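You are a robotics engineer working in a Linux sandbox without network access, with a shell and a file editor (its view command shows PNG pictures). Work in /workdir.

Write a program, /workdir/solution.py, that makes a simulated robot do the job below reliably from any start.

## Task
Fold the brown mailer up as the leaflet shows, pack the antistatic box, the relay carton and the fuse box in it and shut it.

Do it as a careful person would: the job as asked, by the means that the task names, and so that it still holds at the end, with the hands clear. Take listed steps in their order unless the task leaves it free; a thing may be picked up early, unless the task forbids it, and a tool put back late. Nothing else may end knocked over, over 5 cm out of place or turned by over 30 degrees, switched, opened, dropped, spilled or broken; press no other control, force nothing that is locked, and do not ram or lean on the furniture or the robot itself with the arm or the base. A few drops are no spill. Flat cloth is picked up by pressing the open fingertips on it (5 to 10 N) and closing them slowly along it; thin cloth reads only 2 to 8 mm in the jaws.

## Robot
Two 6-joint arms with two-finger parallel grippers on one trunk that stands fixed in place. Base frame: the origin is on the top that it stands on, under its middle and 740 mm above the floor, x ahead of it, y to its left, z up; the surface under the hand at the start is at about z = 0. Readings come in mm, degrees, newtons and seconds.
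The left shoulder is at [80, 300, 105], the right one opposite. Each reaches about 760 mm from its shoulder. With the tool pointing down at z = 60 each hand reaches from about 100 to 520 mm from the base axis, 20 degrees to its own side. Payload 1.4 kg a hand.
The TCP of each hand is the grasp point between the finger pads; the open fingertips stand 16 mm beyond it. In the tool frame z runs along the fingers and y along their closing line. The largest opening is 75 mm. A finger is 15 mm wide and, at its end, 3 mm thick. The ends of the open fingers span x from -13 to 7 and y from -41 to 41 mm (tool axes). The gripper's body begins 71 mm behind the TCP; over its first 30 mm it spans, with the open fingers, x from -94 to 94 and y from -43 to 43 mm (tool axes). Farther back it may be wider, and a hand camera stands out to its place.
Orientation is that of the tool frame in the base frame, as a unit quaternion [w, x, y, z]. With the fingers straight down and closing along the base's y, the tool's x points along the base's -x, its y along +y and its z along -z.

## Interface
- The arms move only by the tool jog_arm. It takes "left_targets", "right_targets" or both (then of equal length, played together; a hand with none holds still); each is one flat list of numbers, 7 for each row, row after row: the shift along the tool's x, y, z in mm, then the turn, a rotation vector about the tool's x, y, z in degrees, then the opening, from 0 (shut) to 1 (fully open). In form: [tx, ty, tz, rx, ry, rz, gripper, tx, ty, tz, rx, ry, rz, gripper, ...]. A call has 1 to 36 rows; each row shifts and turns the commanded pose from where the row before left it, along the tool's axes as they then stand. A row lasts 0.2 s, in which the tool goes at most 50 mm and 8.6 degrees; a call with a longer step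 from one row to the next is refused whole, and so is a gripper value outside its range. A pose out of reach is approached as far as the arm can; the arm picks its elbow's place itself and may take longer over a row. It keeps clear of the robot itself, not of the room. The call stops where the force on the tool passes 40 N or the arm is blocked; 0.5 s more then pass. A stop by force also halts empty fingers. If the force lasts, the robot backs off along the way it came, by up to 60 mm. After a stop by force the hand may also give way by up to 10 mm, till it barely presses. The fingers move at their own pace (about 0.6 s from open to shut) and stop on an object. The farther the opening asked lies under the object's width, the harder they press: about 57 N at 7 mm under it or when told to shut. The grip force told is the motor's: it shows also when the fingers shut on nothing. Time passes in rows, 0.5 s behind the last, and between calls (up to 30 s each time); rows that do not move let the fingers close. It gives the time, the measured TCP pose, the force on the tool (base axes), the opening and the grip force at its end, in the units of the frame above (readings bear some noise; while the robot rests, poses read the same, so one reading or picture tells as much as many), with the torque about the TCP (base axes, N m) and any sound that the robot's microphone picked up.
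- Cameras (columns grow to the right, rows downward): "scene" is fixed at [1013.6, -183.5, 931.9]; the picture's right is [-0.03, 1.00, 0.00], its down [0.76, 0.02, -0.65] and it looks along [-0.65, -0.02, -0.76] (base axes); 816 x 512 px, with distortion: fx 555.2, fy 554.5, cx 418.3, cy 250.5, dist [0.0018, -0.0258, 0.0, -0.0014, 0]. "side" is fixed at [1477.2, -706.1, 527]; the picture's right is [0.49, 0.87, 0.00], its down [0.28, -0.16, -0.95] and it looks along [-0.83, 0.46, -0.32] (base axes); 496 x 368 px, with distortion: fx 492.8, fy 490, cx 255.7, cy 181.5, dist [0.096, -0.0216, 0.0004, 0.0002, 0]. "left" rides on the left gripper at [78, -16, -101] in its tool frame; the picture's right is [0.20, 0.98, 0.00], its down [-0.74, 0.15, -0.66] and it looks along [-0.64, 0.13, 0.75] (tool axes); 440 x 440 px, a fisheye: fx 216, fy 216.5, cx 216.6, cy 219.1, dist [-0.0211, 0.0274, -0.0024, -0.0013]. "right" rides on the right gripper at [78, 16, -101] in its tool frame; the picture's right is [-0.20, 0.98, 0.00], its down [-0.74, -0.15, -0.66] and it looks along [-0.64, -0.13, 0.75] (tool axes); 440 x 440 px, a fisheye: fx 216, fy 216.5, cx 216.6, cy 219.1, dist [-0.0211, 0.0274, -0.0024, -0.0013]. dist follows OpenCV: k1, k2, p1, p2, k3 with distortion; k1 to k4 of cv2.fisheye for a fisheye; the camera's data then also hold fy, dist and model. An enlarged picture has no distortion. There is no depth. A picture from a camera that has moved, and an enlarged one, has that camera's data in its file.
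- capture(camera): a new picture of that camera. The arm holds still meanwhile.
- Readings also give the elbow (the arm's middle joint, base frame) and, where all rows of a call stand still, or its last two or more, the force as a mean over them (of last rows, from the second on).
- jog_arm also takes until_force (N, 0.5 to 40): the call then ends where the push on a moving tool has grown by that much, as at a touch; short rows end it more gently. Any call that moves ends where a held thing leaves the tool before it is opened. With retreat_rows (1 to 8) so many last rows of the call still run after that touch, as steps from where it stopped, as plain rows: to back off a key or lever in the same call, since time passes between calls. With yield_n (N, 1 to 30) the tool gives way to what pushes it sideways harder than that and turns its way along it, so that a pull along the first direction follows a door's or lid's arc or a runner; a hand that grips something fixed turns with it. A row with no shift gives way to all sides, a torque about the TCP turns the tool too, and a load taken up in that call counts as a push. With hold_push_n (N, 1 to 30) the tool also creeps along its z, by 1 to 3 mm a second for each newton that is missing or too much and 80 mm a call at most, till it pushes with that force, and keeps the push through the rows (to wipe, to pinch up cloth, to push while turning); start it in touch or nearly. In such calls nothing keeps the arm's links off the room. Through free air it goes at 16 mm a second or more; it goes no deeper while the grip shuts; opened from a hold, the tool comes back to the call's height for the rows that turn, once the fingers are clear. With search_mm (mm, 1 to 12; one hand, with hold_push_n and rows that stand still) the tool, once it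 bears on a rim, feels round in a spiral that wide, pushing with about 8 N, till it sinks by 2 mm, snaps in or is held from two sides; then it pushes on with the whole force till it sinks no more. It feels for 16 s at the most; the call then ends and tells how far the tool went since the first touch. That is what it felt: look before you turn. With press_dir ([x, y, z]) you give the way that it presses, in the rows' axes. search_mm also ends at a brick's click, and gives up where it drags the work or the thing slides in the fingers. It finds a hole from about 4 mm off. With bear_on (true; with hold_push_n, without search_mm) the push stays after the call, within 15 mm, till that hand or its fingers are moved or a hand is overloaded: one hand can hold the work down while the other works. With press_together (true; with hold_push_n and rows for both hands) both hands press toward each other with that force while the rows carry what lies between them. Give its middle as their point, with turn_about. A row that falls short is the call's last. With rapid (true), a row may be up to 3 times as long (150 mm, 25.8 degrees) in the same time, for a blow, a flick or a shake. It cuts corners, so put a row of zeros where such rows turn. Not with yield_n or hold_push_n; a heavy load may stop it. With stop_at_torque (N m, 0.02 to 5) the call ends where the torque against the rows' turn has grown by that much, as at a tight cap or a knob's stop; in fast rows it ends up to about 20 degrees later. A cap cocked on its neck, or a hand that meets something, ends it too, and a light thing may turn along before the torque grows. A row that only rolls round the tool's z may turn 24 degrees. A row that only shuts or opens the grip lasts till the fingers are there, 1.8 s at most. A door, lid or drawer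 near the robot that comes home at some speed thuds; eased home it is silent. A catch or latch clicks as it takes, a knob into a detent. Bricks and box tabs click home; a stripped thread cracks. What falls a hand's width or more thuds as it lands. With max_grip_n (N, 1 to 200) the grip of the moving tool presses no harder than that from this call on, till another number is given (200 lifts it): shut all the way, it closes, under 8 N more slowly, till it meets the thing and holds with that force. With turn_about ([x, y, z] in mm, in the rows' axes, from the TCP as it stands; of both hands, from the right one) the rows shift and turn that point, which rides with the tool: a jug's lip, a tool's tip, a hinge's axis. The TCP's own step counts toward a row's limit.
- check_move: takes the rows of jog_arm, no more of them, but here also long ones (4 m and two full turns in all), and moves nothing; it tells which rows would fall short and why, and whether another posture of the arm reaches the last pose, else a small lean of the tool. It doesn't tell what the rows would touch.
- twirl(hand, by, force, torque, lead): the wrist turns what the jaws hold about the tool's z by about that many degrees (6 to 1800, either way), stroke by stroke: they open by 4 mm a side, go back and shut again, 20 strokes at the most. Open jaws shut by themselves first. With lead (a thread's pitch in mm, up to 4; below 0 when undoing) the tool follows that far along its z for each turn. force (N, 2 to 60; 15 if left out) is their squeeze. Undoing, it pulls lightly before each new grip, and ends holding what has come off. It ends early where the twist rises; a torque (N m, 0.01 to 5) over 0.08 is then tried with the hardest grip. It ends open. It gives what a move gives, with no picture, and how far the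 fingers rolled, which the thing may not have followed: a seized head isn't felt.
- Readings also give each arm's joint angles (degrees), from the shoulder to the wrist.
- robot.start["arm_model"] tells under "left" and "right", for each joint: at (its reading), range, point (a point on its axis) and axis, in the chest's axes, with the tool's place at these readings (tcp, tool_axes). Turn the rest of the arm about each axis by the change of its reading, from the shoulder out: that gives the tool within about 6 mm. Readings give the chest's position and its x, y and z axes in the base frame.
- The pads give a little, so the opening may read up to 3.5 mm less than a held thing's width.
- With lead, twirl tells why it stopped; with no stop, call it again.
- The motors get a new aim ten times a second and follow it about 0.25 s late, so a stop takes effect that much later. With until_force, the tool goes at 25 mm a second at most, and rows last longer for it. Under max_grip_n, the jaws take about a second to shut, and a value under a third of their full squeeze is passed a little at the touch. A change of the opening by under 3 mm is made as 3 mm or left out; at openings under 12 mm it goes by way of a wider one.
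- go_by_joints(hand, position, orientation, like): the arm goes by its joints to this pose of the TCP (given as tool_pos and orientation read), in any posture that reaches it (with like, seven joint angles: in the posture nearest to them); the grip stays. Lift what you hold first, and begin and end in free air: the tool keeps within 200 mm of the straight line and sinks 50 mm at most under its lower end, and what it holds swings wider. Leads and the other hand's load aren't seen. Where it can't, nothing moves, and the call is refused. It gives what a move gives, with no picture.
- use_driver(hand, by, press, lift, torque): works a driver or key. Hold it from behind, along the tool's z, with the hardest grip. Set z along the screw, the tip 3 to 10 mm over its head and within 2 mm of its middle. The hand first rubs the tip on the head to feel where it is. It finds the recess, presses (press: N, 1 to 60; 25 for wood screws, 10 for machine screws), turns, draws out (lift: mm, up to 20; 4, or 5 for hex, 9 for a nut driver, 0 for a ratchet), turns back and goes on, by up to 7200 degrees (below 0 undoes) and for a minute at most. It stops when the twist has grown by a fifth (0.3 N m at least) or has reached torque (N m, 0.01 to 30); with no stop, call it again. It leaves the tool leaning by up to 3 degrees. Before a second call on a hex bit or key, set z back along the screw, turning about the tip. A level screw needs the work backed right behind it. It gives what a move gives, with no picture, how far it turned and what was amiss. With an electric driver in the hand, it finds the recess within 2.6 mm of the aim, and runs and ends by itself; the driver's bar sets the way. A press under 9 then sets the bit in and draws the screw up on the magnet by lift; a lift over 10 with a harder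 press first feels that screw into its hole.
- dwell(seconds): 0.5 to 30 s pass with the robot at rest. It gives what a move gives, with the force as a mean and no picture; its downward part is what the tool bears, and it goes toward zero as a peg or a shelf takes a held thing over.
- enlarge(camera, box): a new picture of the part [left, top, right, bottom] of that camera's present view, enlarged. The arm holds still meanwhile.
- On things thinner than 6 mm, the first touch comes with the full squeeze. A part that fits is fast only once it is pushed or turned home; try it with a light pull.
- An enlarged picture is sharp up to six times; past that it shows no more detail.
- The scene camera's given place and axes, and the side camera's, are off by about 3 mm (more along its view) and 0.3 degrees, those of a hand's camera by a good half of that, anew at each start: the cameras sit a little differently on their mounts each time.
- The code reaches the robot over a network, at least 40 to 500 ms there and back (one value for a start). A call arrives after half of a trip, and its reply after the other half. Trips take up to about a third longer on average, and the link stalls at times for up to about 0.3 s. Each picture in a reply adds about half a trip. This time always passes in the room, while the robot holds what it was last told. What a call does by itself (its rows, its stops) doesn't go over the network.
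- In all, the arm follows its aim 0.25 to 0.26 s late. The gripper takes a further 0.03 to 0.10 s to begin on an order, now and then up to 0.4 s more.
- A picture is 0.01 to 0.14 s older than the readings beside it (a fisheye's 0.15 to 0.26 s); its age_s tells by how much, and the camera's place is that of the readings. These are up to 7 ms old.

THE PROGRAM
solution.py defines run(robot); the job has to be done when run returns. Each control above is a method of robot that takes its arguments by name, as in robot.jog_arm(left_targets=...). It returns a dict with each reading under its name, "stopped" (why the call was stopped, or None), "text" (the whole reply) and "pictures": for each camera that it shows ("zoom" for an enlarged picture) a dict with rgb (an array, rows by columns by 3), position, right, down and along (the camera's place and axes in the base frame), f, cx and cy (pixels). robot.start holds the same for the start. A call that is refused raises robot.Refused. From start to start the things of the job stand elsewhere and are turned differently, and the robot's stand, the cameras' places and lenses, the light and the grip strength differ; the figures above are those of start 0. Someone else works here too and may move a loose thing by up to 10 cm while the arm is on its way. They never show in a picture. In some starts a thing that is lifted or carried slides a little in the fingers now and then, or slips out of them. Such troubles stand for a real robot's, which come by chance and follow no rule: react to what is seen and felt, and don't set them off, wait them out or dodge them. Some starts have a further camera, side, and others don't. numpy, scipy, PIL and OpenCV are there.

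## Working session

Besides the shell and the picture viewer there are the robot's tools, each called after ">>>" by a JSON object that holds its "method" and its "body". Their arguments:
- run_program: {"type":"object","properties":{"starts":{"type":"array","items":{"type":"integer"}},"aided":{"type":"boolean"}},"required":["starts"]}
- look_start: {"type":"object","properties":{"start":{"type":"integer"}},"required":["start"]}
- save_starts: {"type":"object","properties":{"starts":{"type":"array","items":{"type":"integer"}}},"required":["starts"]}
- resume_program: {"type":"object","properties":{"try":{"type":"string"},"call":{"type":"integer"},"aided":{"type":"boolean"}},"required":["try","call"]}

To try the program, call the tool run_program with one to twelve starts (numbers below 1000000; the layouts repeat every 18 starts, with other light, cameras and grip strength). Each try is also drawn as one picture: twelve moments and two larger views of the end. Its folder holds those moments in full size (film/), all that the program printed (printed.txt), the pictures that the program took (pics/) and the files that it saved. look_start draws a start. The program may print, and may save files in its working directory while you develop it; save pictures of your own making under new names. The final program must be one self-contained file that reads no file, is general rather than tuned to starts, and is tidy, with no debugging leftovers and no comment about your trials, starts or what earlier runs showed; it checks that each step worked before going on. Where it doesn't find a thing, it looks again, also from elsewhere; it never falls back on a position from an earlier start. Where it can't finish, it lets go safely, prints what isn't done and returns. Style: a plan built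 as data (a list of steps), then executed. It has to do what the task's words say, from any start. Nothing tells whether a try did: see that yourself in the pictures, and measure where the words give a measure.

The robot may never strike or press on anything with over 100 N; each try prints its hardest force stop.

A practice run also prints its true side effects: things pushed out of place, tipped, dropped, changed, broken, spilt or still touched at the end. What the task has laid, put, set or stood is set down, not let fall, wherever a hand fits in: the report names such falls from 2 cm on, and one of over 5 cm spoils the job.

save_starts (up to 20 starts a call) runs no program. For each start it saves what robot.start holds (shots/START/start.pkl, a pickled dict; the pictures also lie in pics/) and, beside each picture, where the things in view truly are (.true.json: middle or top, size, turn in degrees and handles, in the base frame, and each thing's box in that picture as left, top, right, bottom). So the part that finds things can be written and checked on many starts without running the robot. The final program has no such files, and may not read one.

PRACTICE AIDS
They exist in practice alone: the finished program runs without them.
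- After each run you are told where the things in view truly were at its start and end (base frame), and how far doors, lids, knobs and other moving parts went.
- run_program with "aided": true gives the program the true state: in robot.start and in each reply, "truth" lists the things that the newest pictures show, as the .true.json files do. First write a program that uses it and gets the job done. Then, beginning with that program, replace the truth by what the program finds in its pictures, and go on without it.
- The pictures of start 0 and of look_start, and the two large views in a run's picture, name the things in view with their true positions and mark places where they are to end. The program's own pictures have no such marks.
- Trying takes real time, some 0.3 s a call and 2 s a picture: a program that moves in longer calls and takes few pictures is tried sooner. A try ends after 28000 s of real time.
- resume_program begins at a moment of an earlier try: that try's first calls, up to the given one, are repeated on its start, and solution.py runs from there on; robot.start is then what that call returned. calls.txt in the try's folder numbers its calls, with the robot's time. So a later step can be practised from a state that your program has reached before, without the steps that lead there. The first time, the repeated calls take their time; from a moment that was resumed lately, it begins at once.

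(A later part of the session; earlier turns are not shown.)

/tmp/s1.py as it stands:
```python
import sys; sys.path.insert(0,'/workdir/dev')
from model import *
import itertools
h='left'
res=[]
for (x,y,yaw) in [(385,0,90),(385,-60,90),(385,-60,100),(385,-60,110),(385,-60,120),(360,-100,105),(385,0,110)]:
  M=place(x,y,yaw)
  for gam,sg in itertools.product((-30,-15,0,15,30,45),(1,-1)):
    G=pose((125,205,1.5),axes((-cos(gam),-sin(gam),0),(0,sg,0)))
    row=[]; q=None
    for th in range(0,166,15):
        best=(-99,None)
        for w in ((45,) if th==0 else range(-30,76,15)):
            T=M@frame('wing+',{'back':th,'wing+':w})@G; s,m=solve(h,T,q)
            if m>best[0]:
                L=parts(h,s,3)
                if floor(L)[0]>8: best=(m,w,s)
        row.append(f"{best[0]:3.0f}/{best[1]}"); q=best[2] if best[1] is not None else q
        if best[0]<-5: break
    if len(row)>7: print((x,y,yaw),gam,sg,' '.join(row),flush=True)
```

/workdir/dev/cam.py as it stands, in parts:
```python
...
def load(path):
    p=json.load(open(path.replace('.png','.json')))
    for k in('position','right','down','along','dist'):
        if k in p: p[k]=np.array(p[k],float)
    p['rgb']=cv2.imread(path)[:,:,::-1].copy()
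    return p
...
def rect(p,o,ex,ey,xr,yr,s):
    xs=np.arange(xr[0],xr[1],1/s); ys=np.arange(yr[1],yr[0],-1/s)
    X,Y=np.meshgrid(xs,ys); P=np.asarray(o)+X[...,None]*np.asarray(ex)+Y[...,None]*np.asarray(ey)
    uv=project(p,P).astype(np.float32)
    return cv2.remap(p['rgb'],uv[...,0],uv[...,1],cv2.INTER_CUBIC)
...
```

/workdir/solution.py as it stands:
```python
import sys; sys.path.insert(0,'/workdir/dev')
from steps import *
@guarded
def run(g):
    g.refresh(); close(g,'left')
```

```bash
cd /workdir; cat dev/model.py dev/dry.py dev/t1.py dev/s1.py dev/cam.py dev/flat.py
```

```text
import numpy as np, cv2, pickle
from kin import *
from flat import arc
np.set_printoptions(suppress=True,precision=1,linewidth=200)
AM=pickle.load(open('/workdir/shots/0/start.pkl','rb'))['arm_model']; CH={h:Chain(AM[h]) for h in('left','right')}
def mir(p): p=np.array(p,float); return np.vstack([p,p[::-1]*[-1,1]])
def miry(p): p=np.array(p,float); return np.vstack([p,p[::-1]*[1,-1]])
PAN={'base':(None,None,None,mir([(108.3,-66.6),(108.3,66.6)])),
 'front':('base',(0,-66.6),(0,-1),mir([*arc((0,-134),11,90,0,3),(105,-134),(105,-66.6)])),
 'back':('base',(0,66.6),(0,1),mir([(105,66.6),(105,134.6)])),
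 'lid':('back',(0,134.6),(0,1),mir([(97,134.6),(97,263.5)])),
 'tuck':('lid',(0,263.5),(0,1),mir([(92.8,263.5),*arc((70.8,303.5),22,0,90,4)]))}
for s,k in((1,'+'),(-1,'-')):
    m=np.array([s,1])
    PAN['outer'+k]=('base',(108.3*s,0),(s,0),miry([(108.3,68),(176.3,68)])*m)
    PAN['top'+k]=('outer'+k,(176.3*s,0),(s,0),miry([(176.3,63.6),(183,63.6)])*m)
    PAN['inner'+k]=('top'+k,(183*s,0),(s,0),miry([(183,63.6),(248,60)])*m)
    PAN['fear'+k]=('front',(105*s,0),(s,0),np.array([(105,-69.5),(105,-132.5),(142,-130),(166,-117),(166,-70)])*m)
    PAN['bear'+k]=('back',(105*s,0),(s,0),np.array([(105,69.5),(105,132.5),(142,130),(166,117),(166,70)])*m)
    PAN['wing'+k]=('lid',(97*s,0),(s,0),np.array([(97,135),(112,140),(124,148),(140,165),(155.4,190),(155.4,236),(97,257)])*m)
def frame(n,A):
    par,h,d,_=PAN[n]
    if par is None: return np.eye(4)
    p=np.array([*h,1.5]); R=rot(np.cross([*d,0],[0,0,1])*A.get(n,0)); return frame(par,A)@pose(p-R@p,R)
def tf(T,P): return np.asarray(P,float)@T[:3,:3].T+T[:3,3]
def _pts(poly,step=7):
    lo,hi=poly.min(0),poly.max(0); X,Y=np.meshgrid(np.arange(lo[0],hi[0],step),np.arange(lo[1],hi[1],step)); P=np.c_[X.ravel(),Y.ravel()]
    P=[p for p in P if cv2.pointPolygonTest(poly.astype(np.float32),tuple(map(float,p)),False)>=0]
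    for a,b in zip(poly,np.roll(poly,-1,0)): P+=list(np.linspace(a,b,int(np.linalg.norm(b-a)/3)+2))
    P=np.array(P); return np.c_[P,np.full(len(P),1.5)]
PTS={n:_pts(PAN[n][3]) for n in PAN}
from scipy.spatial import ConvexHull
class Hull:
    def __init__(s,V):
        s.V=np.array(V,float); h=ConvexHull(s.V); s.E=np.unique(np.round(h.equations,5),axis=0); s.F=h.simplices
        ed={tuple(sorted((f[i],f[(i+1)%3]))) for f in s.F for i in range(3)}
        s.P=np.vstack([np.linspace(s.V[a],s.V[b],int(np.linalg.norm(s.V[a]-s.V[b])/14)+2) for a,b in ed])
    def d(s,P): return (P@s.E[:,:3].T+s.E[:,3]).max(1)
def boxv(lo,hi): return [(x,y,z) for x in(lo[0],hi[0]) for y in(lo[1],hi[1]) for z in(lo[2],hi[2])]
def cyl(a,b,r):
    a,b=np.array(a,float),np.array(b,float); z=(b-a)/np.linalg.norm(b-a); x=np.cross(z,[.3,.5,.8]); x/=np.linalg.norm(x); y=np.cross(z,x)
    return [c+r*(np.cos(t)*x+np.sin(t)*y) for c in(a,b) for t in np.arange(8)*np.pi/4]
FT=Hull([(x,y,z) for xs,z,t in(((-4,7),16,3),((-27,7),-10,7)) for x in xs for y in(0,t)])
FU=Hull([(x,y,z) for xs,z,t in(((-27,7),-10,7),((-45,7),-30,14),((-68,7),-47,21),((-93,7),-56,24),((-93,7),-66,28)) for x in xs for y in(0,t)])
RAIL=Hull(boxv((-95,-43,-90),(7,43,-66))); MOT=Hull(cyl((-44,0,-90),(-44,0,-145),31))
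CAM={h:Hull(boxv((72,s*18-15,-124),(100,s*18+15,-94))+boxv((-20,-12,-140),(-15,12,-125))) for h,s in(('left',-1),('right',1))}
def _link(h):
    c=CH[h]; p=c.pt; a=c.ax
    return [(Hull(cyl(p[4]-a[4]*75,p[4]+a[4]*50,33)),4),(Hull(cyl(p[3]-a[3]*42,p[3]+a[3]*42,33)),3),(Hull(cyl(p[2]+[60,0,50],p[3],30)),3),(Hull(cyl(p[2]-a[2]*45,p[2]+a[2]*45,38)),2),(Hull(cyl(p[1],p[2],32)),2),(Hull(cyl(p[0]*[1,1,0],p[0]*[1,1,0]+[0,0,140],52)),0)]
LINK={h:_link(h) for h in CH}
def parts(h,q,op):
    c=CH[h]; T=c.fk(q); fl=np.diag([1.,-1,1,1]); o=pose((0,op/2,0))
    L=[('tipP',FT,T@o),('tipM',FT,T@fl@o),('finger',FU,T@o),('finger',FU,T@fl@o),('rail',RAIL,T),('motor',MOT,T),('cam',CAM[h],T)]
    for i,(H,k) in enumerate(LINK[h]):
        qq=c.at.copy(); qq[:k]=q[:k]; L.append((('wrist','pitch','fore','elbow','upper','foot')[i],H,c.fk(qq)@inv(c.T0)))
    return L
MAST=[('mast',Hull(cyl((0,0,0),(0,0,60),50)),np.eye(4)),('pole',Hull(cyl((0,0,0),(0,0,700),20)),np.eye(4))]
def sd(L,P,skip=()):
    best=(1e9,'')
    for n,H,T in L:
        if n in skip: continue
        d=H.d(tf(np.linalg.inv(T),P)).min()
        if d<best[0]: best=(d,n)
    return best
def cloud(L,skip=()): return np.vstack([tf(T,H.P) for n,H,T in L if n not in skip])
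def gap(L1,L2):
    a=sd(L1,cloud(L2)); b=sd(L2,cloud(L1)); return round(min(a[0],b[0])),a[1]+'/'+b[1]
def card(L,M,A,skip=('tipP','tipM'),names=None):
    r=[(*sd(L,tf(M@frame(n,A),PTS[n]),skip+('foot',)),n) for n in names or PAN]; d,a,b=min(r); return round(d-1.5),a+'/'+b
def floor(L): d,n=min((tf(T,H.V)[:,2].min(),n) for n,H,T in L if n not in('tipP','tipM','foot','finger')); return round(d),n
def solve(h,T,q=None):
    c=CH[h]; best=None
    d=T[:2,3]-c.pt[0][:2]; az=-np.degrees(np.arctan2(d[1],d[0]))
    for q0 in([] if q is None else [q])+[np.r_[az,c.at[1:4],90,0],np.r_[az,c.at[1:3],30,90,0]]:
        s,e=c.ik(T,q0); s=(s-c.at+180)%360-180+c.at; m=c.margin(s).min()-e
        if best is None or m>best[1]: best=(s,m)
        if m>0: break
    return best
def draw(Ls,M,A,views=((90,20),(0,20),(0,89)),c=None,s=1.0,size=(420,380),text=''):
    c=M[:3,3]+[-40,0,70] if c is None else np.array(c); ims=[]
    for az,el in views:
        R=rot([0,0,az])@rot([0,-el,0]); u,v,w=R[:,1],-R[:,2],R[:,0]; F=[]
        for n in PAN:
            P=tf(M@frame(n,A),np.c_[PAN[n][3],np.full(len(PAN[n][3]),1.5)]); F.append((P,(110,160,210),True))
        for k,L in enumerate(Ls):
            for n,H,T in L:
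                V=tf(T,H.V)
                for f in H.F: F.append((V[f],((150,110,90),(90,140,90),(150,150,150))[min(k,2)],False))
        W,Hh=size; im=np.full((Hh,W,3),255,np.uint8); zb=np.full((Hh,W),-1e9); X,Y=np.meshgrid(np.arange(W),np.arange(Hh))
        for P,col,edge in F:
            Q=np.c_[(P-c)@u*s+W/2,(P-c)@v*s+Hh/2,(P-c)@w*s]; N=np.cross(Q-Q[0],np.roll(Q,-1,0)-Q[0]).sum(0)
            if abs(N[2])<1e-3: continue
            x0,y0=np.clip(Q[:,:2].min(0).astype(int),0,(W,Hh)); x1,y1=np.clip(Q[:,:2].max(0).astype(int)+2,0,(W,Hh))
            if x1<=x0 or y1<=y0: continue
            m=np.zeros((y1-y0,x1-x0),np.uint8); pp=np.round(Q[:,:2]-[x0,y0]).astype(np.int32); cv2.fillPoly(m,[pp],1)
            if edge: cv2.polylines(m,[pp],True,2)
            sl=np.s_[y0:y1,x0:x1]; z=np.clip(Q[0,2]-(N[0]*(X[sl]-Q[0,0])+N[1]*(Y[sl]-Q[0,1]))/N[2],Q[:,2].min(),Q[:,2].max()); ok=(m>0)&(z>zb[sl]); zb[sl][ok]=z[ok]
            sh=0.55+0.45*abs(N@[.3,-.5,.8])/np.linalg.norm(N); im[sl][ok]=np.array(col)*sh; im[sl][ok&(m==2)]=(20,40,60)
        ims.append(im)
    o=np.hstack(ims); cv2.putText(o,text,(4,14),0,0.5,(0,0,200),1); return o
def axes(z,x):
    z=np.array(z,float); z/=np.linalg.norm(z); x=np.array(x,float); x=x-(x@z)*z; x/=np.linalg.norm(x); return np.c_[x,np.cross(z,x),z]
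def place(x,y,yaw): return pose((x,y,0),rot([0,0,yaw]))
sin=lambda a:np.sin(np.radians(a)); cos=lambda a:np.cos(np.radians(a))
TIP=np.array([1.5,0,16.])
def lean(az,tilt,xaz):
    "tool axes: wrist lies toward azimuth az (mailer frame, from +X), tilt from upright; camera toward azimuth xaz before tilting"
    return rot(np.array([-sin(az),cos(az),0])*tilt)@axes((0,0,-1),(cos(xaz),sin(xaz),0))
def at(p,R,tip=TIP): return pose(np.asarray(p,float)-R@tip,R)
def score(h,M,T,As,op=0,other=None,q=None,skip=('tipP','tipM')):
    q,m=solve(h,M@T,q)
    if m<0: return (m,999,999,999),q,None
    L=parts(h,q,op); c=min(card(L,M,A,skip) for A in As); o=gap(L,(other or [])+MAST)
    return (round(m),c,floor(L),o),q,L
def worst(s): return min(x if np.isscalar(x) else x[0] for x in s)
def pry_pose(e,n,xdir,side,th,B=-68,op=60):
    e=np.array([*e,0.]); n=np.array([*n,0.]); Z=np.array([0,0,1.]); t=np.cross(Z,n); t*=np.sign(t@np.array([*xdir,0]))
    R=axes(-Z*cos(side)-t*sin(side),t); sg=np.sign(R[:,1]@n)
    return at(e+n*B+Z*3,rot(np.cross(n,Z)*th)@R,np.array([1.5,-sg*(op/2+1.5),16]))
def show(r,k=5):
    for x in sorted(r,key=lambda x:-x[0])[:k]: print('  ',*x)
def sc(h,M,T,As,op=0,other=None,names=None,skip=('tipP','tipM'),q=None):
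    q,m=solve(h,M@T,q)
    if m<0: return (round(m),999,999,999),None
    L=parts(h,q,op); return (round(m),min(card(L,M,A,skip,names) for A in As),floor(L),gap(L,(other or [])+MAST)),L
def ear_tip(s,f,e,wall=85,rho=44,z=34):
    n=('f' if f<0 else 'b')+'ear'+('+' if s>0 else '-'); return tf(frame(n,{'front':wall,'back':wall,n:e}),[s*(105+rho),f*(66.6+z),-3]),n
def own(L): return gap([x for x in L if x[0] in('finger','rail','motor','cam','wrist','pitch')],[x for x in L if x[0] in('upper','foot')])
"""offline dry run: perfect arms, scripted box shape (g.shape), clearance report per move"""
from lab import *
import model
class Fake:
    Refused=Exception
    def __init__(s): s.start=pickle.load(open('/workdir/shots/0/start.pkl','rb'))
    def jog_arm(s,**kw):
        r=dict(s.g.reading,stopped=None,text=''); n=0
        for h in HANDS:
            if h+'_targets' in kw:
                R=np.reshape(kw[h+'_targets'],(-1,7)); n=len(R)
                if np.linalg.norm(R[:,:3],axis=1).max()>50 or np.linalg.norm(R[:,3:6],axis=1).max()>8.6: print('  ROW TOO LONG')
            a=s.g.arm[h]; q=a.goal-a.offset; T=a.fk(q); x,y,z,w=Rotation.from_matrix(T[:3,:3]).as_quat()
            r.update({h+'_tool_pos':list(T[:3,3]),h+'_orientation':[w,x,y,z],h+'_joint angles':list(np.insert(q,2,0)),h+'_opening':max(a.grip,2),h+'_finger_force':14})
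        r['t']+=0.2*n+0.6; return r
class Dry(Lab):
    def __init__(s,M,shape=None,quiet=12):
        f=Fake(); f.g=s; Rig.__init__(s,f,f.start['arm_model']); s.M=M; s.shape=dict(shape or {}); s.quiet=quiet; s.trace={h:[] for h in HANDS}; s.n=0; s.on=True
        for h in HANDS:
            def row(q,bend,a=s.arm[h],h=h): s.trace[h].append((q,a.grip)); return Arm.row(a,q,bend)
            s.arm[h].row=row
    def move(s,**kw):
        for h in HANDS: s.trace[h].clear()
        Rig.move(s,**kw); s.n+=1
        if not s.on: return True
        n=max(map(len,s.trace.values())); P={h:[model.parts(h,q,o) for q,o in s.trace[h]] or [model.parts(h,s.arm[h].goal,s.arm[h].grip)]*n for h in HANDS}
        for h in HANDS:
            if h not in kw: continue
            free=any(isinstance(w,Way) and not w.straight for w in (kw[h] if isinstance(kw[h],list) else [kw[h]]))
            o=[]; other=P['left' if h=='right' else 'right']
            for name,fn,lim in(('card',lambda i:model.card(P[h][i],s.M,s.shape,skip=() if free else('tipP','tipM')),s.quiet if free else 0),('floor',lambda i:model.floor(P[h][i]),10),('own',lambda i:model.own(P[h][i]),25),('other',lambda i:model.gap(P[h][i],other[i]+model.MAST),25)):
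                v,i=min((fn(i),i) for i in range(n))
                if v[0]<lim: o.append(f'{name}{v}@{i+1}/{n}')
            Q=np.array([q for q,_ in s.trace[h]]); p=kw[h]; w=p[-1] if isinstance(p,list) else p; w=w if isinstance(w,Way) else Way(w)
            if w.T is not None:
                F=s.arm[h].fk(s.arm[h].goal); e=np.linalg.norm(rotvec((inv(w.T)@F)[:3,:3])); d=np.linalg.norm(apply(F,w.tip)-apply(w.T,w.tip))
                if e>3 or d>1: o.append(f'off {e:.0f}deg {d:.0f}mm q={Q[-1].round()}')
            if o: print(f'  [{s.n}]',h,'FREE' if free else '',' '.join(o))
        return True
    def tell(s,tag,*a,**k): s.last=tag; s.on and s.verbose and print(tag)
    verbose=False
    def look(s,*a,**k): return {}
    def refresh(s): pass
from dry import *; from steps import *; from s1 import TRAY
g=Dry(place(359,-35,90),dict(TRAY)); g.home()
def tell(tag,*a,**k):
    w=tag.split(); print(tag,end='; ')
    if w[0]=='tuck': g.shape['tuck']=min(57,int(w[1]))
    if w[0]=='wing': g.shape['wing'+('+' if a[0]=='left' else '-')]=min(90,int(w[1])+30)
g.tell=tell
g.hold('right',(-50,-10),lean(180,25,180),op=40); tuck(g,'left'); wing(g,'left'); g.letgo('right',70); g.home()
g.hold('left',(45,-12),lean(0,18,0),op=36); wing(g,'right'); g.letgo('left',70); g.home()
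from model import *
M=place(358,-35,90)
TRAY={'front':89,'back':89,'lid':-16}
for k in '+-': TRAY.update({'outer'+k:90,'top'+k:80,'inner'+k:100,'fear'+k:90,'bear'+k:90})
def ev(h,T,A,op,other=None,q=None,names=None):
    q,m=solve(h,M@T,q)
    if m<0: return (round(m),),q
    L=parts(h,q,op); return (round(m),card(L,M,A,names=names),own(L),gap(L,(other or [])+MAST)),q
def holder(h,p,R,op=50):
    q,m=solve(h,M@at(p,R)); return parts(h,q,op)
if __name__=='__main__':
    H=holder('right',(-50,-20,3),lean(180,25,180))
    print('tuck pinch')
    for cam in(1,-1):
      for tilt in(-20,0,20):
        print(cam,tilt)
        q=None
        for L,tau in((-16,0),(-10,40),(-5,80),(-5,115)):
            A=dict(TRAY,lid=L,tuck=tau); R=axes((-cos(tilt),-sin(tilt),0),(0,cam,0))
            s,q=ev('left',frame('tuck',A)@at((65,298,1.5),R),A,3,H,q,names=[n for n in PAN if n!='tuck']); print('   ',tau,s,q)
    print('wing sweep')
    for cam in(1,-1):
      for tilt in(0,20,40):
        print(cam,tilt); q=None
        for w,op in((0,66),(45,66),(90,66),(135,50)):
            A=dict(TRAY,tuck=60); A['wing+']=w; R=axes((-cos(tilt),-sin(tilt),0),(0,cam,0)); sg=np.sign(R[2,1])
            s,q=ev('left',frame('lid',A)@at((97+45*cos(w)+3*sin(w),205,1.5+45*sin(w)-3*cos(w)),R,np.array([1.5,sg*(op/2+1.5),16])),A,op,H,q); print('   ',w,s,q)
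import numpy as np, cv2, json
def load(path):
    p=json.load(open(path.replace('.png','.json')))
    for k in('position','right','down','along','dist'):
        if k in p: p[k]=np.array(p[k],float)
    p['rgb']=cv2.imread(path)[:,:,::-1].copy()
    return p
def project(p,P):
    P=np.asarray(P,float); d=P-p['position']
    x=d@p['right']; y=d@p['down']; z=d@p['along']
    fy=p.get('fy',p['f']); m=p.get('model')
    if m=='fisheye':
        r=np.hypot(x,y)+1e-12; t=np.arctan2(r,z); k=p['dist']
        td=t*(1+k[0]*t**2+k[1]*t**4+k[2]*t**6+k[3]*t**8); u=x/r*td; v=y/r*td
    else:
        u=x/z; v=y/z
        if m=='radial':
            k=p['dist']; r2=u*u+v*v; g=1+k[0]*r2+k[1]*r2**2+k[4]*r2**3
            u,v=u*g+2*k[2]*u*v+k[3]*(r2+2*u*u), v*g+k[2]*(r2+2*v*v)+2*k[3]*u*v
    return np.stack([p['f']*u+p['cx'],fy*v+p['cy']],-1)
def rect(p,o,ex,ey,xr,yr,s):
    xs=np.arange(xr[0],xr[1],1/s); ys=np.arange(yr[1],yr[0],-1/s)
    X,Y=np.meshgrid(xs,ys); P=np.asarray(o)+X[...,None]*np.asarray(ex)+Y[...,None]*np.asarray(ey)
    uv=project(p,P).astype(np.float32)
    return cv2.remap(p['rgb'],uv[...,0],uv[...,1],cv2.INTER_CUBIC)
def grid(im,xr,yr,s,step=50,col=(0,255,255)):
    im=im.copy(); o=im.copy()
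    for x in range(int(np.ceil(xr[0]/step))*step,int(xr[1]),step):
        u=int(round((x-xr[0])*s)); cv2.line(o,(u,0),(u,im.shape[0]),col,1); cv2.putText(im,str(x),(u+2,10),0,0.35,col,1); cv2.putText(o,str(x),(u+2,10),0,0.35,col,1)
    for y in range(int(np.ceil(yr[0]/step))*step,int(yr[1]),step):
        v=int(round((yr[1]-y)*s)); cv2.line(o,(0,v),(im.shape[1],v),col,1); cv2.putText(im,str(y),(0,v-2),0,0.35,col,1); cv2.putText(o,str(y),(0,v-2),0,0.35,col,1)
    return cv2.addWeighted(im,0.7,o,0.3,0)
import numpy as np, cv2
from cam import project
from kin import *
from scipy.ndimage import map_coordinates, gaussian_filter1d
def arc(c,r,a0,a1,n): t=np.radians(np.linspace(a0,a1,n)); return list(np.c_[c[0]+r*np.cos(t),c[1]+r*np.sin(t)])
HALF=np.array([*arc((0,-134),11,90,0,4),(105,-134),(105,-132.5),(142,-130),(166,-117),(166,-73),(163,-69.5),(176.3,-68),(176.3,-63.6),(248,-60),(248,-46.5),(250,-45),(250,-25),(248,-23),(248,23),(250,25),(250,45),(248,46.5),(248,60),(176.3,63.6),(176.3,68),(163,69.5),(166,73),(166,117),(142,130),(105,132.5),(105,134.6),(100,136),(112,140),(124,148),(140,165),(155.4,190),(155.4,236),(97,257),(97,263.3),(92.8,263.3),*arc((70.8,303.5),22,0,90,5)])
OUT=np.vstack([HALF,HALF[::-1]*[-1,1]])
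def samples(poly,step,closed=True,minlen=8):
    P=[];N=[]
    for a,b in zip(poly,np.roll(poly,-1,0) if closed else poly[1:]):
        L=np.linalg.norm(b-a)
        if L<minlen: continue
        t=(b-a)/L; n=max(1,int((L-3)/step))
        for s in (np.arange(n)+.5)/n: P.append(a+(1.5+s*(L-3))*t); N.append([t[1],-t[0]])
    return np.array(P),np.array(N)
def feat(rgb):
    x=np.log(cv2.GaussianBlur(rgb.astype(np.float32),(0,0),0.7)+6)
    return x
def camT(p): return pose(p['position'],np.c_[p['right'],p['down'],p['along']])
def withT(p,T): return dict(p,position=T[:3,3],right=T[:3,0],down=T[:3,1],along=T[:3,2])
def match(p,F,M,reach,step=6):
    "silhouette points of the flat blank at pose M, matched in picture p; returns model pts, image pts, normals, weights"
    P,N=samples(OUT,step); C=(inv(M)@np.r_[p['position'],1])[:3]
    z=np.where(((C[:2]-P)*N).sum(1)>0,0,3.)
    X=np.c_[P,z]; W=X@M[:3,:3].T+M[:3,3]; Tn=np.c_[-N[:,1],N[:,0],0*z]@M[:3,:3].T; Nn=np.c_[N,0*z]@M[:3,:3].T
    u=project(p,W); t=project(p,W+Tn)-u; t/=np.linalg.norm(t,axis=1)[:,None]; n=np.c_[t[:,1],-t[:,0]]; n*=np.sign(((project(p,W+Nn)-u)*n).sum(1))[:,None]
    s=np.arange(-reach-4,reach+4.01,0.5); Q=u[:,None]+s[None,:,None]*n[:,None]
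    prof=0
    for k in(-2,0,2): prof=prof+np.stack([map_coordinates(F[...,c],[Q[...,1]+k*t[:,1:],Q[...,0]+k*t[:,:1]],order=1,mode='nearest') for c in range(3)],-1)/3
    red=prof[...,0]-prof[...,1]; lum=prof.mean(-1)
    g=-gaussian_filter1d(red,2,axis=1,order=1)*2*3+0.5*np.clip(gaussian_filter1d(lum,2,axis=1,order=1)*2,-0.05,0.2)
    inner=np.roll(red,6,1); inl=np.roll(lum,8,1); outl=np.roll(lum,-6,1)
    g=g*(inner>np.percentile(red,75)-0.06)*(outl>np.median(lum)-0.5)
    g=g[:,8:-8]; ss=s[8:-8]; i=g.argmax(1); best=g.max(1)
    ii=np.clip(i,1,len(ss)-2); r=np.arange(len(i)); a,b,c=g[r,ii-1],g[r,ii],g[r,ii+1]
    off=ss[ii]+0.25*np.clip((a-c)/(a-2*b+c-1e-9),-2,2)
    hh,ww=F.shape[:2]; ok=(best>0.025)&(i==ii)&(u[:,0]>5)&(u[:,0]<ww-5)&(u[:,1]>5)&(u[:,1]<hh-5)&((W-p['position'])@p['along']>20)
    return X[ok],(u+off[:,None]*n)[ok],n[ok]
def fitcam(p,M,reaches=(24,16,10,5,3,3),sig=(15,4)):
    from scipy.optimize import least_squares
    F=feat(p['rgb']); T0=camT(p); x=np.zeros(6)
    mk=lambda x:withT(p,T0@pose(x[:3],rot(x[3:])))
    for R in reaches:
        X,U,n=match(mk(x),F,M,R); W=X@M[:3,:3].T+M[:3,3]
        f=lambda x:np.r_[((project(mk(x),W)-U)*n).sum(1),x[:3]/sig[0],x[3:]/sig[1]]
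        o=least_squares(f,x,loss='cauchy',f_scale=max(0.5,R/8)); x=o.x
    return mk(x),f(x)[:-6],(X,U,n)
```

```bash
cd /workdir; cat dev/ops.py dev/cal1.py dev/cal2.py; cat runs/015_start0/solution.py runs/018_start0/solution.py; cat dev/o.sh dev/z.sh; ls runs | tail -60 | tr '\n' ' '
```

```text
from rig import *
from model import lean,frame,tf,place,sin,cos
Z=np.array([0,0,1.])
def W(g,v): return g.M[:3,:3]@np.array(v,float)
def tipof(g,h,tip=TIP): return tf(inv(g.M)@g.true(h),tip)
def slide(g,M1,pts,N=9):
    R={h:g.M[:3,:3]@lean(0 if h=='left' else 180,15,0 if h=='left' else 180) for h in H}; M0=g.M
    T=lambda h,M,z=3,d=0:pose(tf(M,[*pts[h],z])+d-R[h]@TIP,R[h])
    g.sync(); g.tfree(**{h:[(T(h,M0,90),0),T(h,M0,15)] for h in H})
    g.tgo(**{h:[T(h,M0),g.push(h,T(h,M0),[0,0,-N])] for h in H},v=40,still=1)
    off={h:(tf(g.true(h),TIP)-tf(M0,[*pts[h],3]))*[1,1,0] for h in H}; print('off',off)
    u={h:tf(M1,[*pts[h],0])-tf(M0,[*pts[h],0]) for h in H}; u={h:u[h]/np.linalg.norm(u[h]) for h in H}
    g.tgo(**{h:[g.push(h,T(h,blend(M0,M1,s),3,off[h]),0.3*N*u[h]-N*Z) for s in(0.05,.25,.5,.75,1)] for h in H},v=60,still=1)
    d={h:0 for h in H}
    for i in range(4):
        e={h:(tf(M1,[*pts[h],3])+off[h]-tf(g.true(h),TIP))*[1,1,0] for h in H}; print('err',e,angles(g.r))
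        if max(np.linalg.norm(e[h]) for h in H)<3: break
        d={h:d[h]+e[h] for h in H}; g.tgo(**{h:g.push(h,T(h,M1,3,off[h]+d[h]),0.3*N*u[h]-N*Z) for h in H},v=40,still=1)
    cur={h:g.true(h) for h in H}
    g.tgo(**{h:[g.push(h,cur[h],-N*Z),cur[h],pose([0,0,60])@cur[h]] for h in H},v=80); g.fromtruth(g.r); print('slid',angles(g.r))
def pry(g,h,e,n,xdir,side=0,G=8,N=14,top=40,B=-68):
    e=np.array([*e,0.]); n=np.array([*n,0.]); t=np.cross(Z,n); t*=np.sign(t@np.array([*xdir,0]))
    R=axes(-Z*cos(side)-t*sin(side),t); sg=np.sign(R[:,1]@n); ax=np.cross(n,Z); x=7 if side>10 else 1.5
    def P(th,dB,zB,op): tb=np.array([x,-sg*(op/2+1.5),16]); return g.at(e+n*dB+Z*zB,rot(ax*th)@R,tb),tb
    def tell(tag):
        T=inv(g.M)@g.true(h); op=g.r[h+'_opening']; a=tf(T,[x,sg*op/2,16])-e; b=tf(T,[x,-sg*(op/2+1.5),16])-e; F=g.M[:3,:3].T@g.force(h)
        print(f"  {tag}: A d={a@n:.1f} z={a[2]:.1f} B d={b@n:.1f} z={b[2]:.1f} op={op} grip={g.r[h+'_finger_force']} Fn={F@n:.1f} Fz={F[2]:.1f} {angles(g.r)}")
    g.sync(h); g.tfree(**{h:[(P(-2,B,70,75)[0],1),P(-2,B,12,75)[0]]})
    T,tb=P(-3,B,3,75); g.tgo(**{h:[T,g.push(h,T,-N*Z,np.array([x,0,16]))]},v=40,still=2); tell('down')
    T,tb=P(-3,B,3,66); g.tgo(**{h:[(g.push(h,T,-N*Z,np.array([x,0,16])),0)]},v=40,still=8,max_grip_n=G); tell('shut')
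    for th in range(10,top+1,10):
        T,tb=P(th,B,3,66); g.tgo(**{h:g.push(h,T,-N*Z,tb)},v=60,w=30); tell(f'tilt {th}')
    g.go(**{h:(None,1)},still=3); tell('open'); g.tgo(**{h:[P(top,B,10,66)[0],P(top,B-7,50,66)[0],P(0,B-7,90,66)[0]]}); tell('off'); g.fromtruth(g.r)
def hold(g,h,p,R,N=20):
    g.sync(h); g.tfree(**{h:[(g.at([*p,70],R),0),g.at([*p,13],R)]}); T=g.at([*p,3],R); g.tgo(**{h:[T,g.push(h,T,-N*Z)]},v=40,still=1); g.tell('hold',h)
def letgo(g,h,up=70):
    T=g.true(h); g.tgo(**{h:[T,pose(Z*up)@T]},v=80)
def allang(g,rad=260):
    A={}
    for c in('side','scene'):
        r=g.zoom(c,g.M[:3,3]+[-20,0,60],rad); t=r['truth']; t=t['things'] if isinstance(t,dict) else t
        for x in t:
            if 'now' in x: A[''.join(w[0] for w in x['name'].split()[2:]).upper()]=round(x['now'])
    print('  ALL',' '.join(f'{k}={v}' for k,v in sorted(A.items())),angles(r).split('box')[-1]); return A
def home(g,**kw):
    g.sync(); g.tgo(**{h:g.at([230*s,-20,170],lean(90-90*s,25,90-90*s)) for h,s in(('left',1),('right',-1)) if not kw or h in kw})
def front(g,h,X=-65,N=22):
    R=lean(180,35,180) if h=='right' else lean(0,35,0)
    def P(th):
        if th<=90: return [X,-66.6-67.5*cos(th)-4.5+6*cos(th),max(3,1.5+67.5*sin(th)-15)]
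        return [X,-66.6-53*cos(th)-4.5*sin(th),1.5+53*sin(th)-3*cos(th)]
    g.sync(h); p=np.array(P(15))-[0,16,0]
    g.tfree(**{h:[(g.at(p+[0,0,80],R),0),g.at(p+[0,0,1],R)]}); g.tell('by',h)
    for th in(15,30,45,60,75,90,105,120,135,150):
        g.tgo(**{h:g.at(P(th),R)},v=50); g.tell(f'front {th}',h)
    T=g.at(P(160),R); g.tgo(**{h:g.push(h,T,N*W(g,[0,sin(160),cos(160)]))},v=40,still=12); g.tell('press',h); allang(g)
    g.tgo(**{h:[g.at(P(th),R) for th in(150,120,90)]+[g.at(np.array(P(90))+[0,-15,50],R)]},v=80)
import sys,pickle; sys.path.insert(0,'dev')
from flat import *; from cam import *; from montage import *
from rig import *
np.set_printoptions(suppress=True,precision=1,linewidth=160)
L=pickle.load(open('runs/004_start0/log.pkl','rb'))
M=pose([293.7,-70.2,0],rot([0,0,99.9])); ims=[]; D=[]
for l in L:
    if l['tag']!='cal': continue
    p=l['pic']; h=l['cam']; q,res,(X,U,n)=fitcam(p,M)
    T=read_pose(l['read'],h); K=inv(T)@camT(p); Tt=camT(q)@inv(K)
    print(h,T[:3,3],'dp',Tt[:3,3]-T[:3,3],'drot',rotvec(Tt[:3,:3]@T[:3,:3].T),'tool',rotvec(T[:3,:3].T@Tt[:3,:3]),len(res),round(np.median(abs(res)),2),(abs(res)<1).sum())
    im=p['rgb'][:,:,::-1].copy()
    for u,r in zip(U,res): cv2.circle(im,tuple(int(round(x)) for x in u),1,(0,0,255) if abs(r)>1 else (255,0,0),-1)
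    ims.append(im); k=abs(res)<1.5; D.append(dict(h=h,p=p,q=np.array(l['read'][h+'_joint angles'])[J],T=T,K=K,X=X[k],U=U[k],n=n[k],F=l['read'][h+'_wrist_force']))
pickle.dump(D,open('out/cal.pkl','wb'))
montage(ims[::2][:10],5,'out/m1.png',w=360)
import sys,pickle; sys.path.insert(0,'dev')
from flat import *; from cam import *; from rig import *
from scipy.optimize import least_squares
np.set_printoptions(suppress=True,precision=2,linewidth=160)
D=pickle.load(open('out/cal.pkl','rb')); m=pickle.load(open('shots/0/start.pkl','rb'))['arm_model']
M=pose([293.7,-70.2,0],rot([0,0,99.9]))
def grav(c,q):
    F,P,A=c.fk(q,True); com=[(P[1]+P[2])/2,(P[2]+P[3])/2,P[3],(F@[-44,0,-110,1])[:3]]; mass=[1.4,1.0,0.6,0.9]; first=[1,2,3,5]
    return np.array([sum(np.cross(p-P[j],[0,0,-9.81e-3*w])@A[j] for p,w,f in zip(com,mass,first) if f>=j) for j in range(6)])
for h in H:
  c=Chain(m[h]); d=[x for x in D if x['h']==h]
  for x in d: x['g']=grav(c,x['q'])
  for name,use in(('offsets',[1,0,0,0]),('+mount',[1,1,0,0]),('+grav',[1,1,1,0]),('+lash',[1,1,1,1])):
    def true(x,v):
        dq=v[:6]+use[2]*v[12:18]*x['g']+use[3]*v[18:24]*np.tanh(x['g']/0.05)
        return c.fk(x['q']+dq)@inv(c.fk(x['q']))@x['T']
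    def f(v):
        r=[]
        for x in d:
            C=true(x,v)@x['K']@pose(use[1]*v[6:9],rot(use[1]*v[9:12]))
            r.append(((project(withT(x['p'],C),x['X']@M[:3,:3].T+M[:3,3])-x['U'])*x['n']).sum(1))
        return np.concatenate(r+[v[:6]/3,v[6:9]/1.5,v[9:12]/0.3,v[12:18]/1,v[18:24]/.5])
    o=least_squares(f,np.zeros(24),loss='soft_l1'); r=o.fun[:-24]
    print(h,name,'rms',np.sqrt(np.mean(r**2)).round(2),'med',np.median(abs(r)).round(2),o.x[:6],o.x[6:12],o.x[12:18],o.x[18:])
    i=0; s=[]
    for x in d: s.append(np.sqrt(np.mean(r[i:i+len(x['U'])]**2))); i+=len(x['U'])
    print('    ',np.array(s))
  print([x['g'] for x in d[:3]])
import sys; sys.path.insert(0,'/workdir/dev')
from ops import *
def run(robot):
    out=open('out.txt','w'); sys.stdout=out
    g=True_(robot,OFF0); g.M=pose([293.7,-70.2,0],rot([0,0,99.9]))
    g.go(left=tool([250,430,150],35),right=tool([250,-430,150],-35)); g.zoom('scene',[250,-70,0],330)
    slide(g,place(385,-65,101),{'left':(145,0),'right':(-145,0)})
    g.go(left=tool([300,330,150],10))
    pry(g,'right',(155.4,207),(1,0),(0,-1),top=60)
    hold(g,'right',(-170,-10),lean(180,35,90))
    def G(w,d,gap=0,th=0,lid=0): return g.M@frame('wing+',{'back':th,'wing+':w,'lid':lid})@pose((d,200,1.5+gap),axes((-1,0,0),(0,-1,0)))
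    # scoop
    E=g.M@frame('wing+',{'wing+':27})@[155.4,200,1.5,1]; R=G(52,0)[:3,:3]; n=R[:,1]*np.sign(R[2,1])
    S=lambda d:pose(E[:3]+R[:,2]*(d-16)+n*10,R)
    g.sync('left'); g.tfree(left=[(pose(Z*60)@S(-20),0.5),S(-12)]); g.tfree(left=S(17),v=50); g.tell('in','left'); g.zoom('scene',E[:3],120)
    g.tgo(left=[G(40,154,10),G(55,154,15),G(55,140,8)],v=40); g.tell('lift','left')
    g.tgo(left=(G(55,140),0),still=5,max_grip_n=200); g.tell('pinch','left'); g.zoom('scene',E[:3],150)
    for th,w in((15,55),(30,45),(45,35),(60,25),(75,15),(90,5),(105,0),(120,-5),(135,-10),(150,-15),(160,-20),(170,-25)):
        g.tgo(left=G(w,140,0,th),v=80,w=30); g.tell(f'roll {th} {w}','left','right')
        if th in(45,90,135,170): g.zoom('scene',g.M[:3,3]+[-30,0,60],250)
    g.save(); out.close()
import sys; sys.path.insert(0,'/workdir/dev')
from ops import *
def run(robot):
    out=open('out.txt','w'); sys.stdout=out
    g=True_(robot,OFF0); g.M=place(386,-69,99)
    def G(w,th,lid=0,d=140): return g.M@frame('wing+',{'back':th,'wing+':w,'lid':lid})@pose((d,200,1.5),axes((-1,0,0),(0,-1,0)))
    for i in range(3):
        g.go(left=g.aim['left'],still=4); g.tell(f'wait {i}','left')
    g.go(left=pose([0,0,110])@g.aim['left'],v=80); g.tell('up','left'); g.sync('left')
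    for th,lid,w in((120,10,-5),(100,0,0),(90,-20,15),(90,-40,25),(90,-60,40),(85,-30,20)):
        g.tgo(left=G(w,th,lid),v=80,w=30); g.tell(f'roll {th} {lid} {w}','left'); allang(g)
    g.tgo(left=(None,0.5),still=3); g.tgo(left=g.true('left')@pose((0,0,-60))); allang(g)
    letgo(g,'right'); allang(g)
    g.save(); out.close()
cd /workdir; R=$(ls runs | tail -1 | cut -d_ -f1); for d in runs/${R}_*; do echo "== $d"; cut -c1-220 $d/out.txt; tail -4 $d/printed.txt | cut -c1-300; done
cd /workdir; python3 -c "
import sys,glob; sys.path.insert(0,'dev')
from montage import *
R=sorted(glob.glob('runs/*'))[-1]
f=sorted(glob.glob(R+'/pics/*zoom*.png')); idx=eval('$1'); f=[f[i] for i in idx] if idx else f
montage(f,${2:-3},'out/m1.png',w=${3:-560},labels=[x.split('/')[-1][:3] for x in f])
"
002_start0 003_start0 004_start0 005_start0 006_start0 007_start0 008_start0 009_start0 010_start0 011_start0 012_start0 013_start0 014_start0 014_start1 014_start2 015_start0 016_start0 017_start0 018_start0 019_start0 020_start0 020_start1 020_start4 021_start0 022_start0 023_start0 024_start0 025_start0 026_start0 027_start0 028_start0 029_start0 030_start0 031_start0 032_start0 033_start0 034_start0 035_start0 036_start0 037_start0 038_start0 039_start0 040_start0 041_start0 042_start0 043_start0 044_start0 045_start0 046_start0 047_start0 048_start0 049_start0 050_start0 051_start0 052_start0 
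```

View /workdir/start0/pics/000_scene.png

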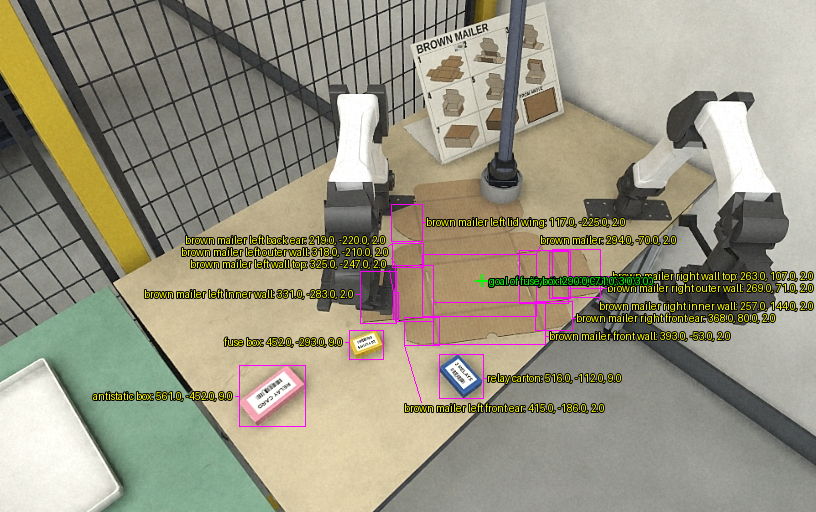

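```bash
cd /workdir; cat dev/montage.py; ls shots/0 shots/0/pics; python3 -c "
import sys,pickle; sys.path.insert(0,'dev')
from cam import *; import numpy as np, cv2
ims=[]
for s in range(18):
    S=pickle.load(open(f'shots/{s}/start.pkl','rb')); p=S['pictures']['scene']
    im=rect(p,(0,0,0),(0,1,0),(-1,0,0),(-700,700),(-800,300),0.22)[:,:,::-1].copy(); cv2.putText(im,str(s),(3,14),0,0.5,(0,0,255),2); ims.append(im)
cv2.imwrite('out/m1.png',np.vstack([np.hstack(ims[i:i+6]) for i in range(0,18,6)]))
print({k:(v if k!='rgb' else v.shape) for k,v in p.items()})
"
```

```text
import sys, cv2, numpy as np
def montage(ims, cols, out, w=None, labels=None):
    L=[]
    for i,im in enumerate(ims):
        if isinstance(im,str): im=cv2.imread(im)
        if w: im=cv2.resize(im,(w,int(im.shape[0]*w/im.shape[1])),interpolation=cv2.INTER_AREA if w<im.shape[1] else cv2.INTER_CUBIC)
        im=im.copy()
        if labels: cv2.putText(im,str(labels[i]),(4,18),0,0.6,(0,0,0),4); cv2.putText(im,str(labels[i]),(4,18),0,0.6,(0,255,255),1)
        L.append(im)
    H=max(i.shape[0] for i in L); W=max(i.shape[1] for i in L)
    rows=(len(L)+cols-1)//cols
    M=np.zeros((rows*H,cols*W,3),np.uint8)
    for i,im in enumerate(L): M[i//cols*H:i//cols*H+im.shape[0], i%cols*W:i%cols*W+im.shape[1]]=im
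    cv2.imwrite(out,M)
shots/0:
pics
start.pkl

shots/0/pics:
000_left.json
000_left.png
000_left.true.json
000_right.json
000_right.png
000_right.true.json
000_scene.json
000_scene.png
000_scene.true.json
000_side.json
000_side.png
000_side.true.json
{'position': array([ 894.2, -459.9,  726.1]), 'right': array([0.6941, 0.7199, 0.    ]), 'down': array([ 0.4516, -0.4354, -0.7787]), 'along': array([-0.5606,  0.5405, -0.6274]), 'f': 577.6, 'cx': 418.3, 'cy': 250.5, 'fy': 576.9, 'dist': array([ 0.0018, -0.0258,  0.    , -0.0014,  0.    ]), 'model': 'radial', 'age_s': 0.074, 'rgb': (512, 816, 3)}
```

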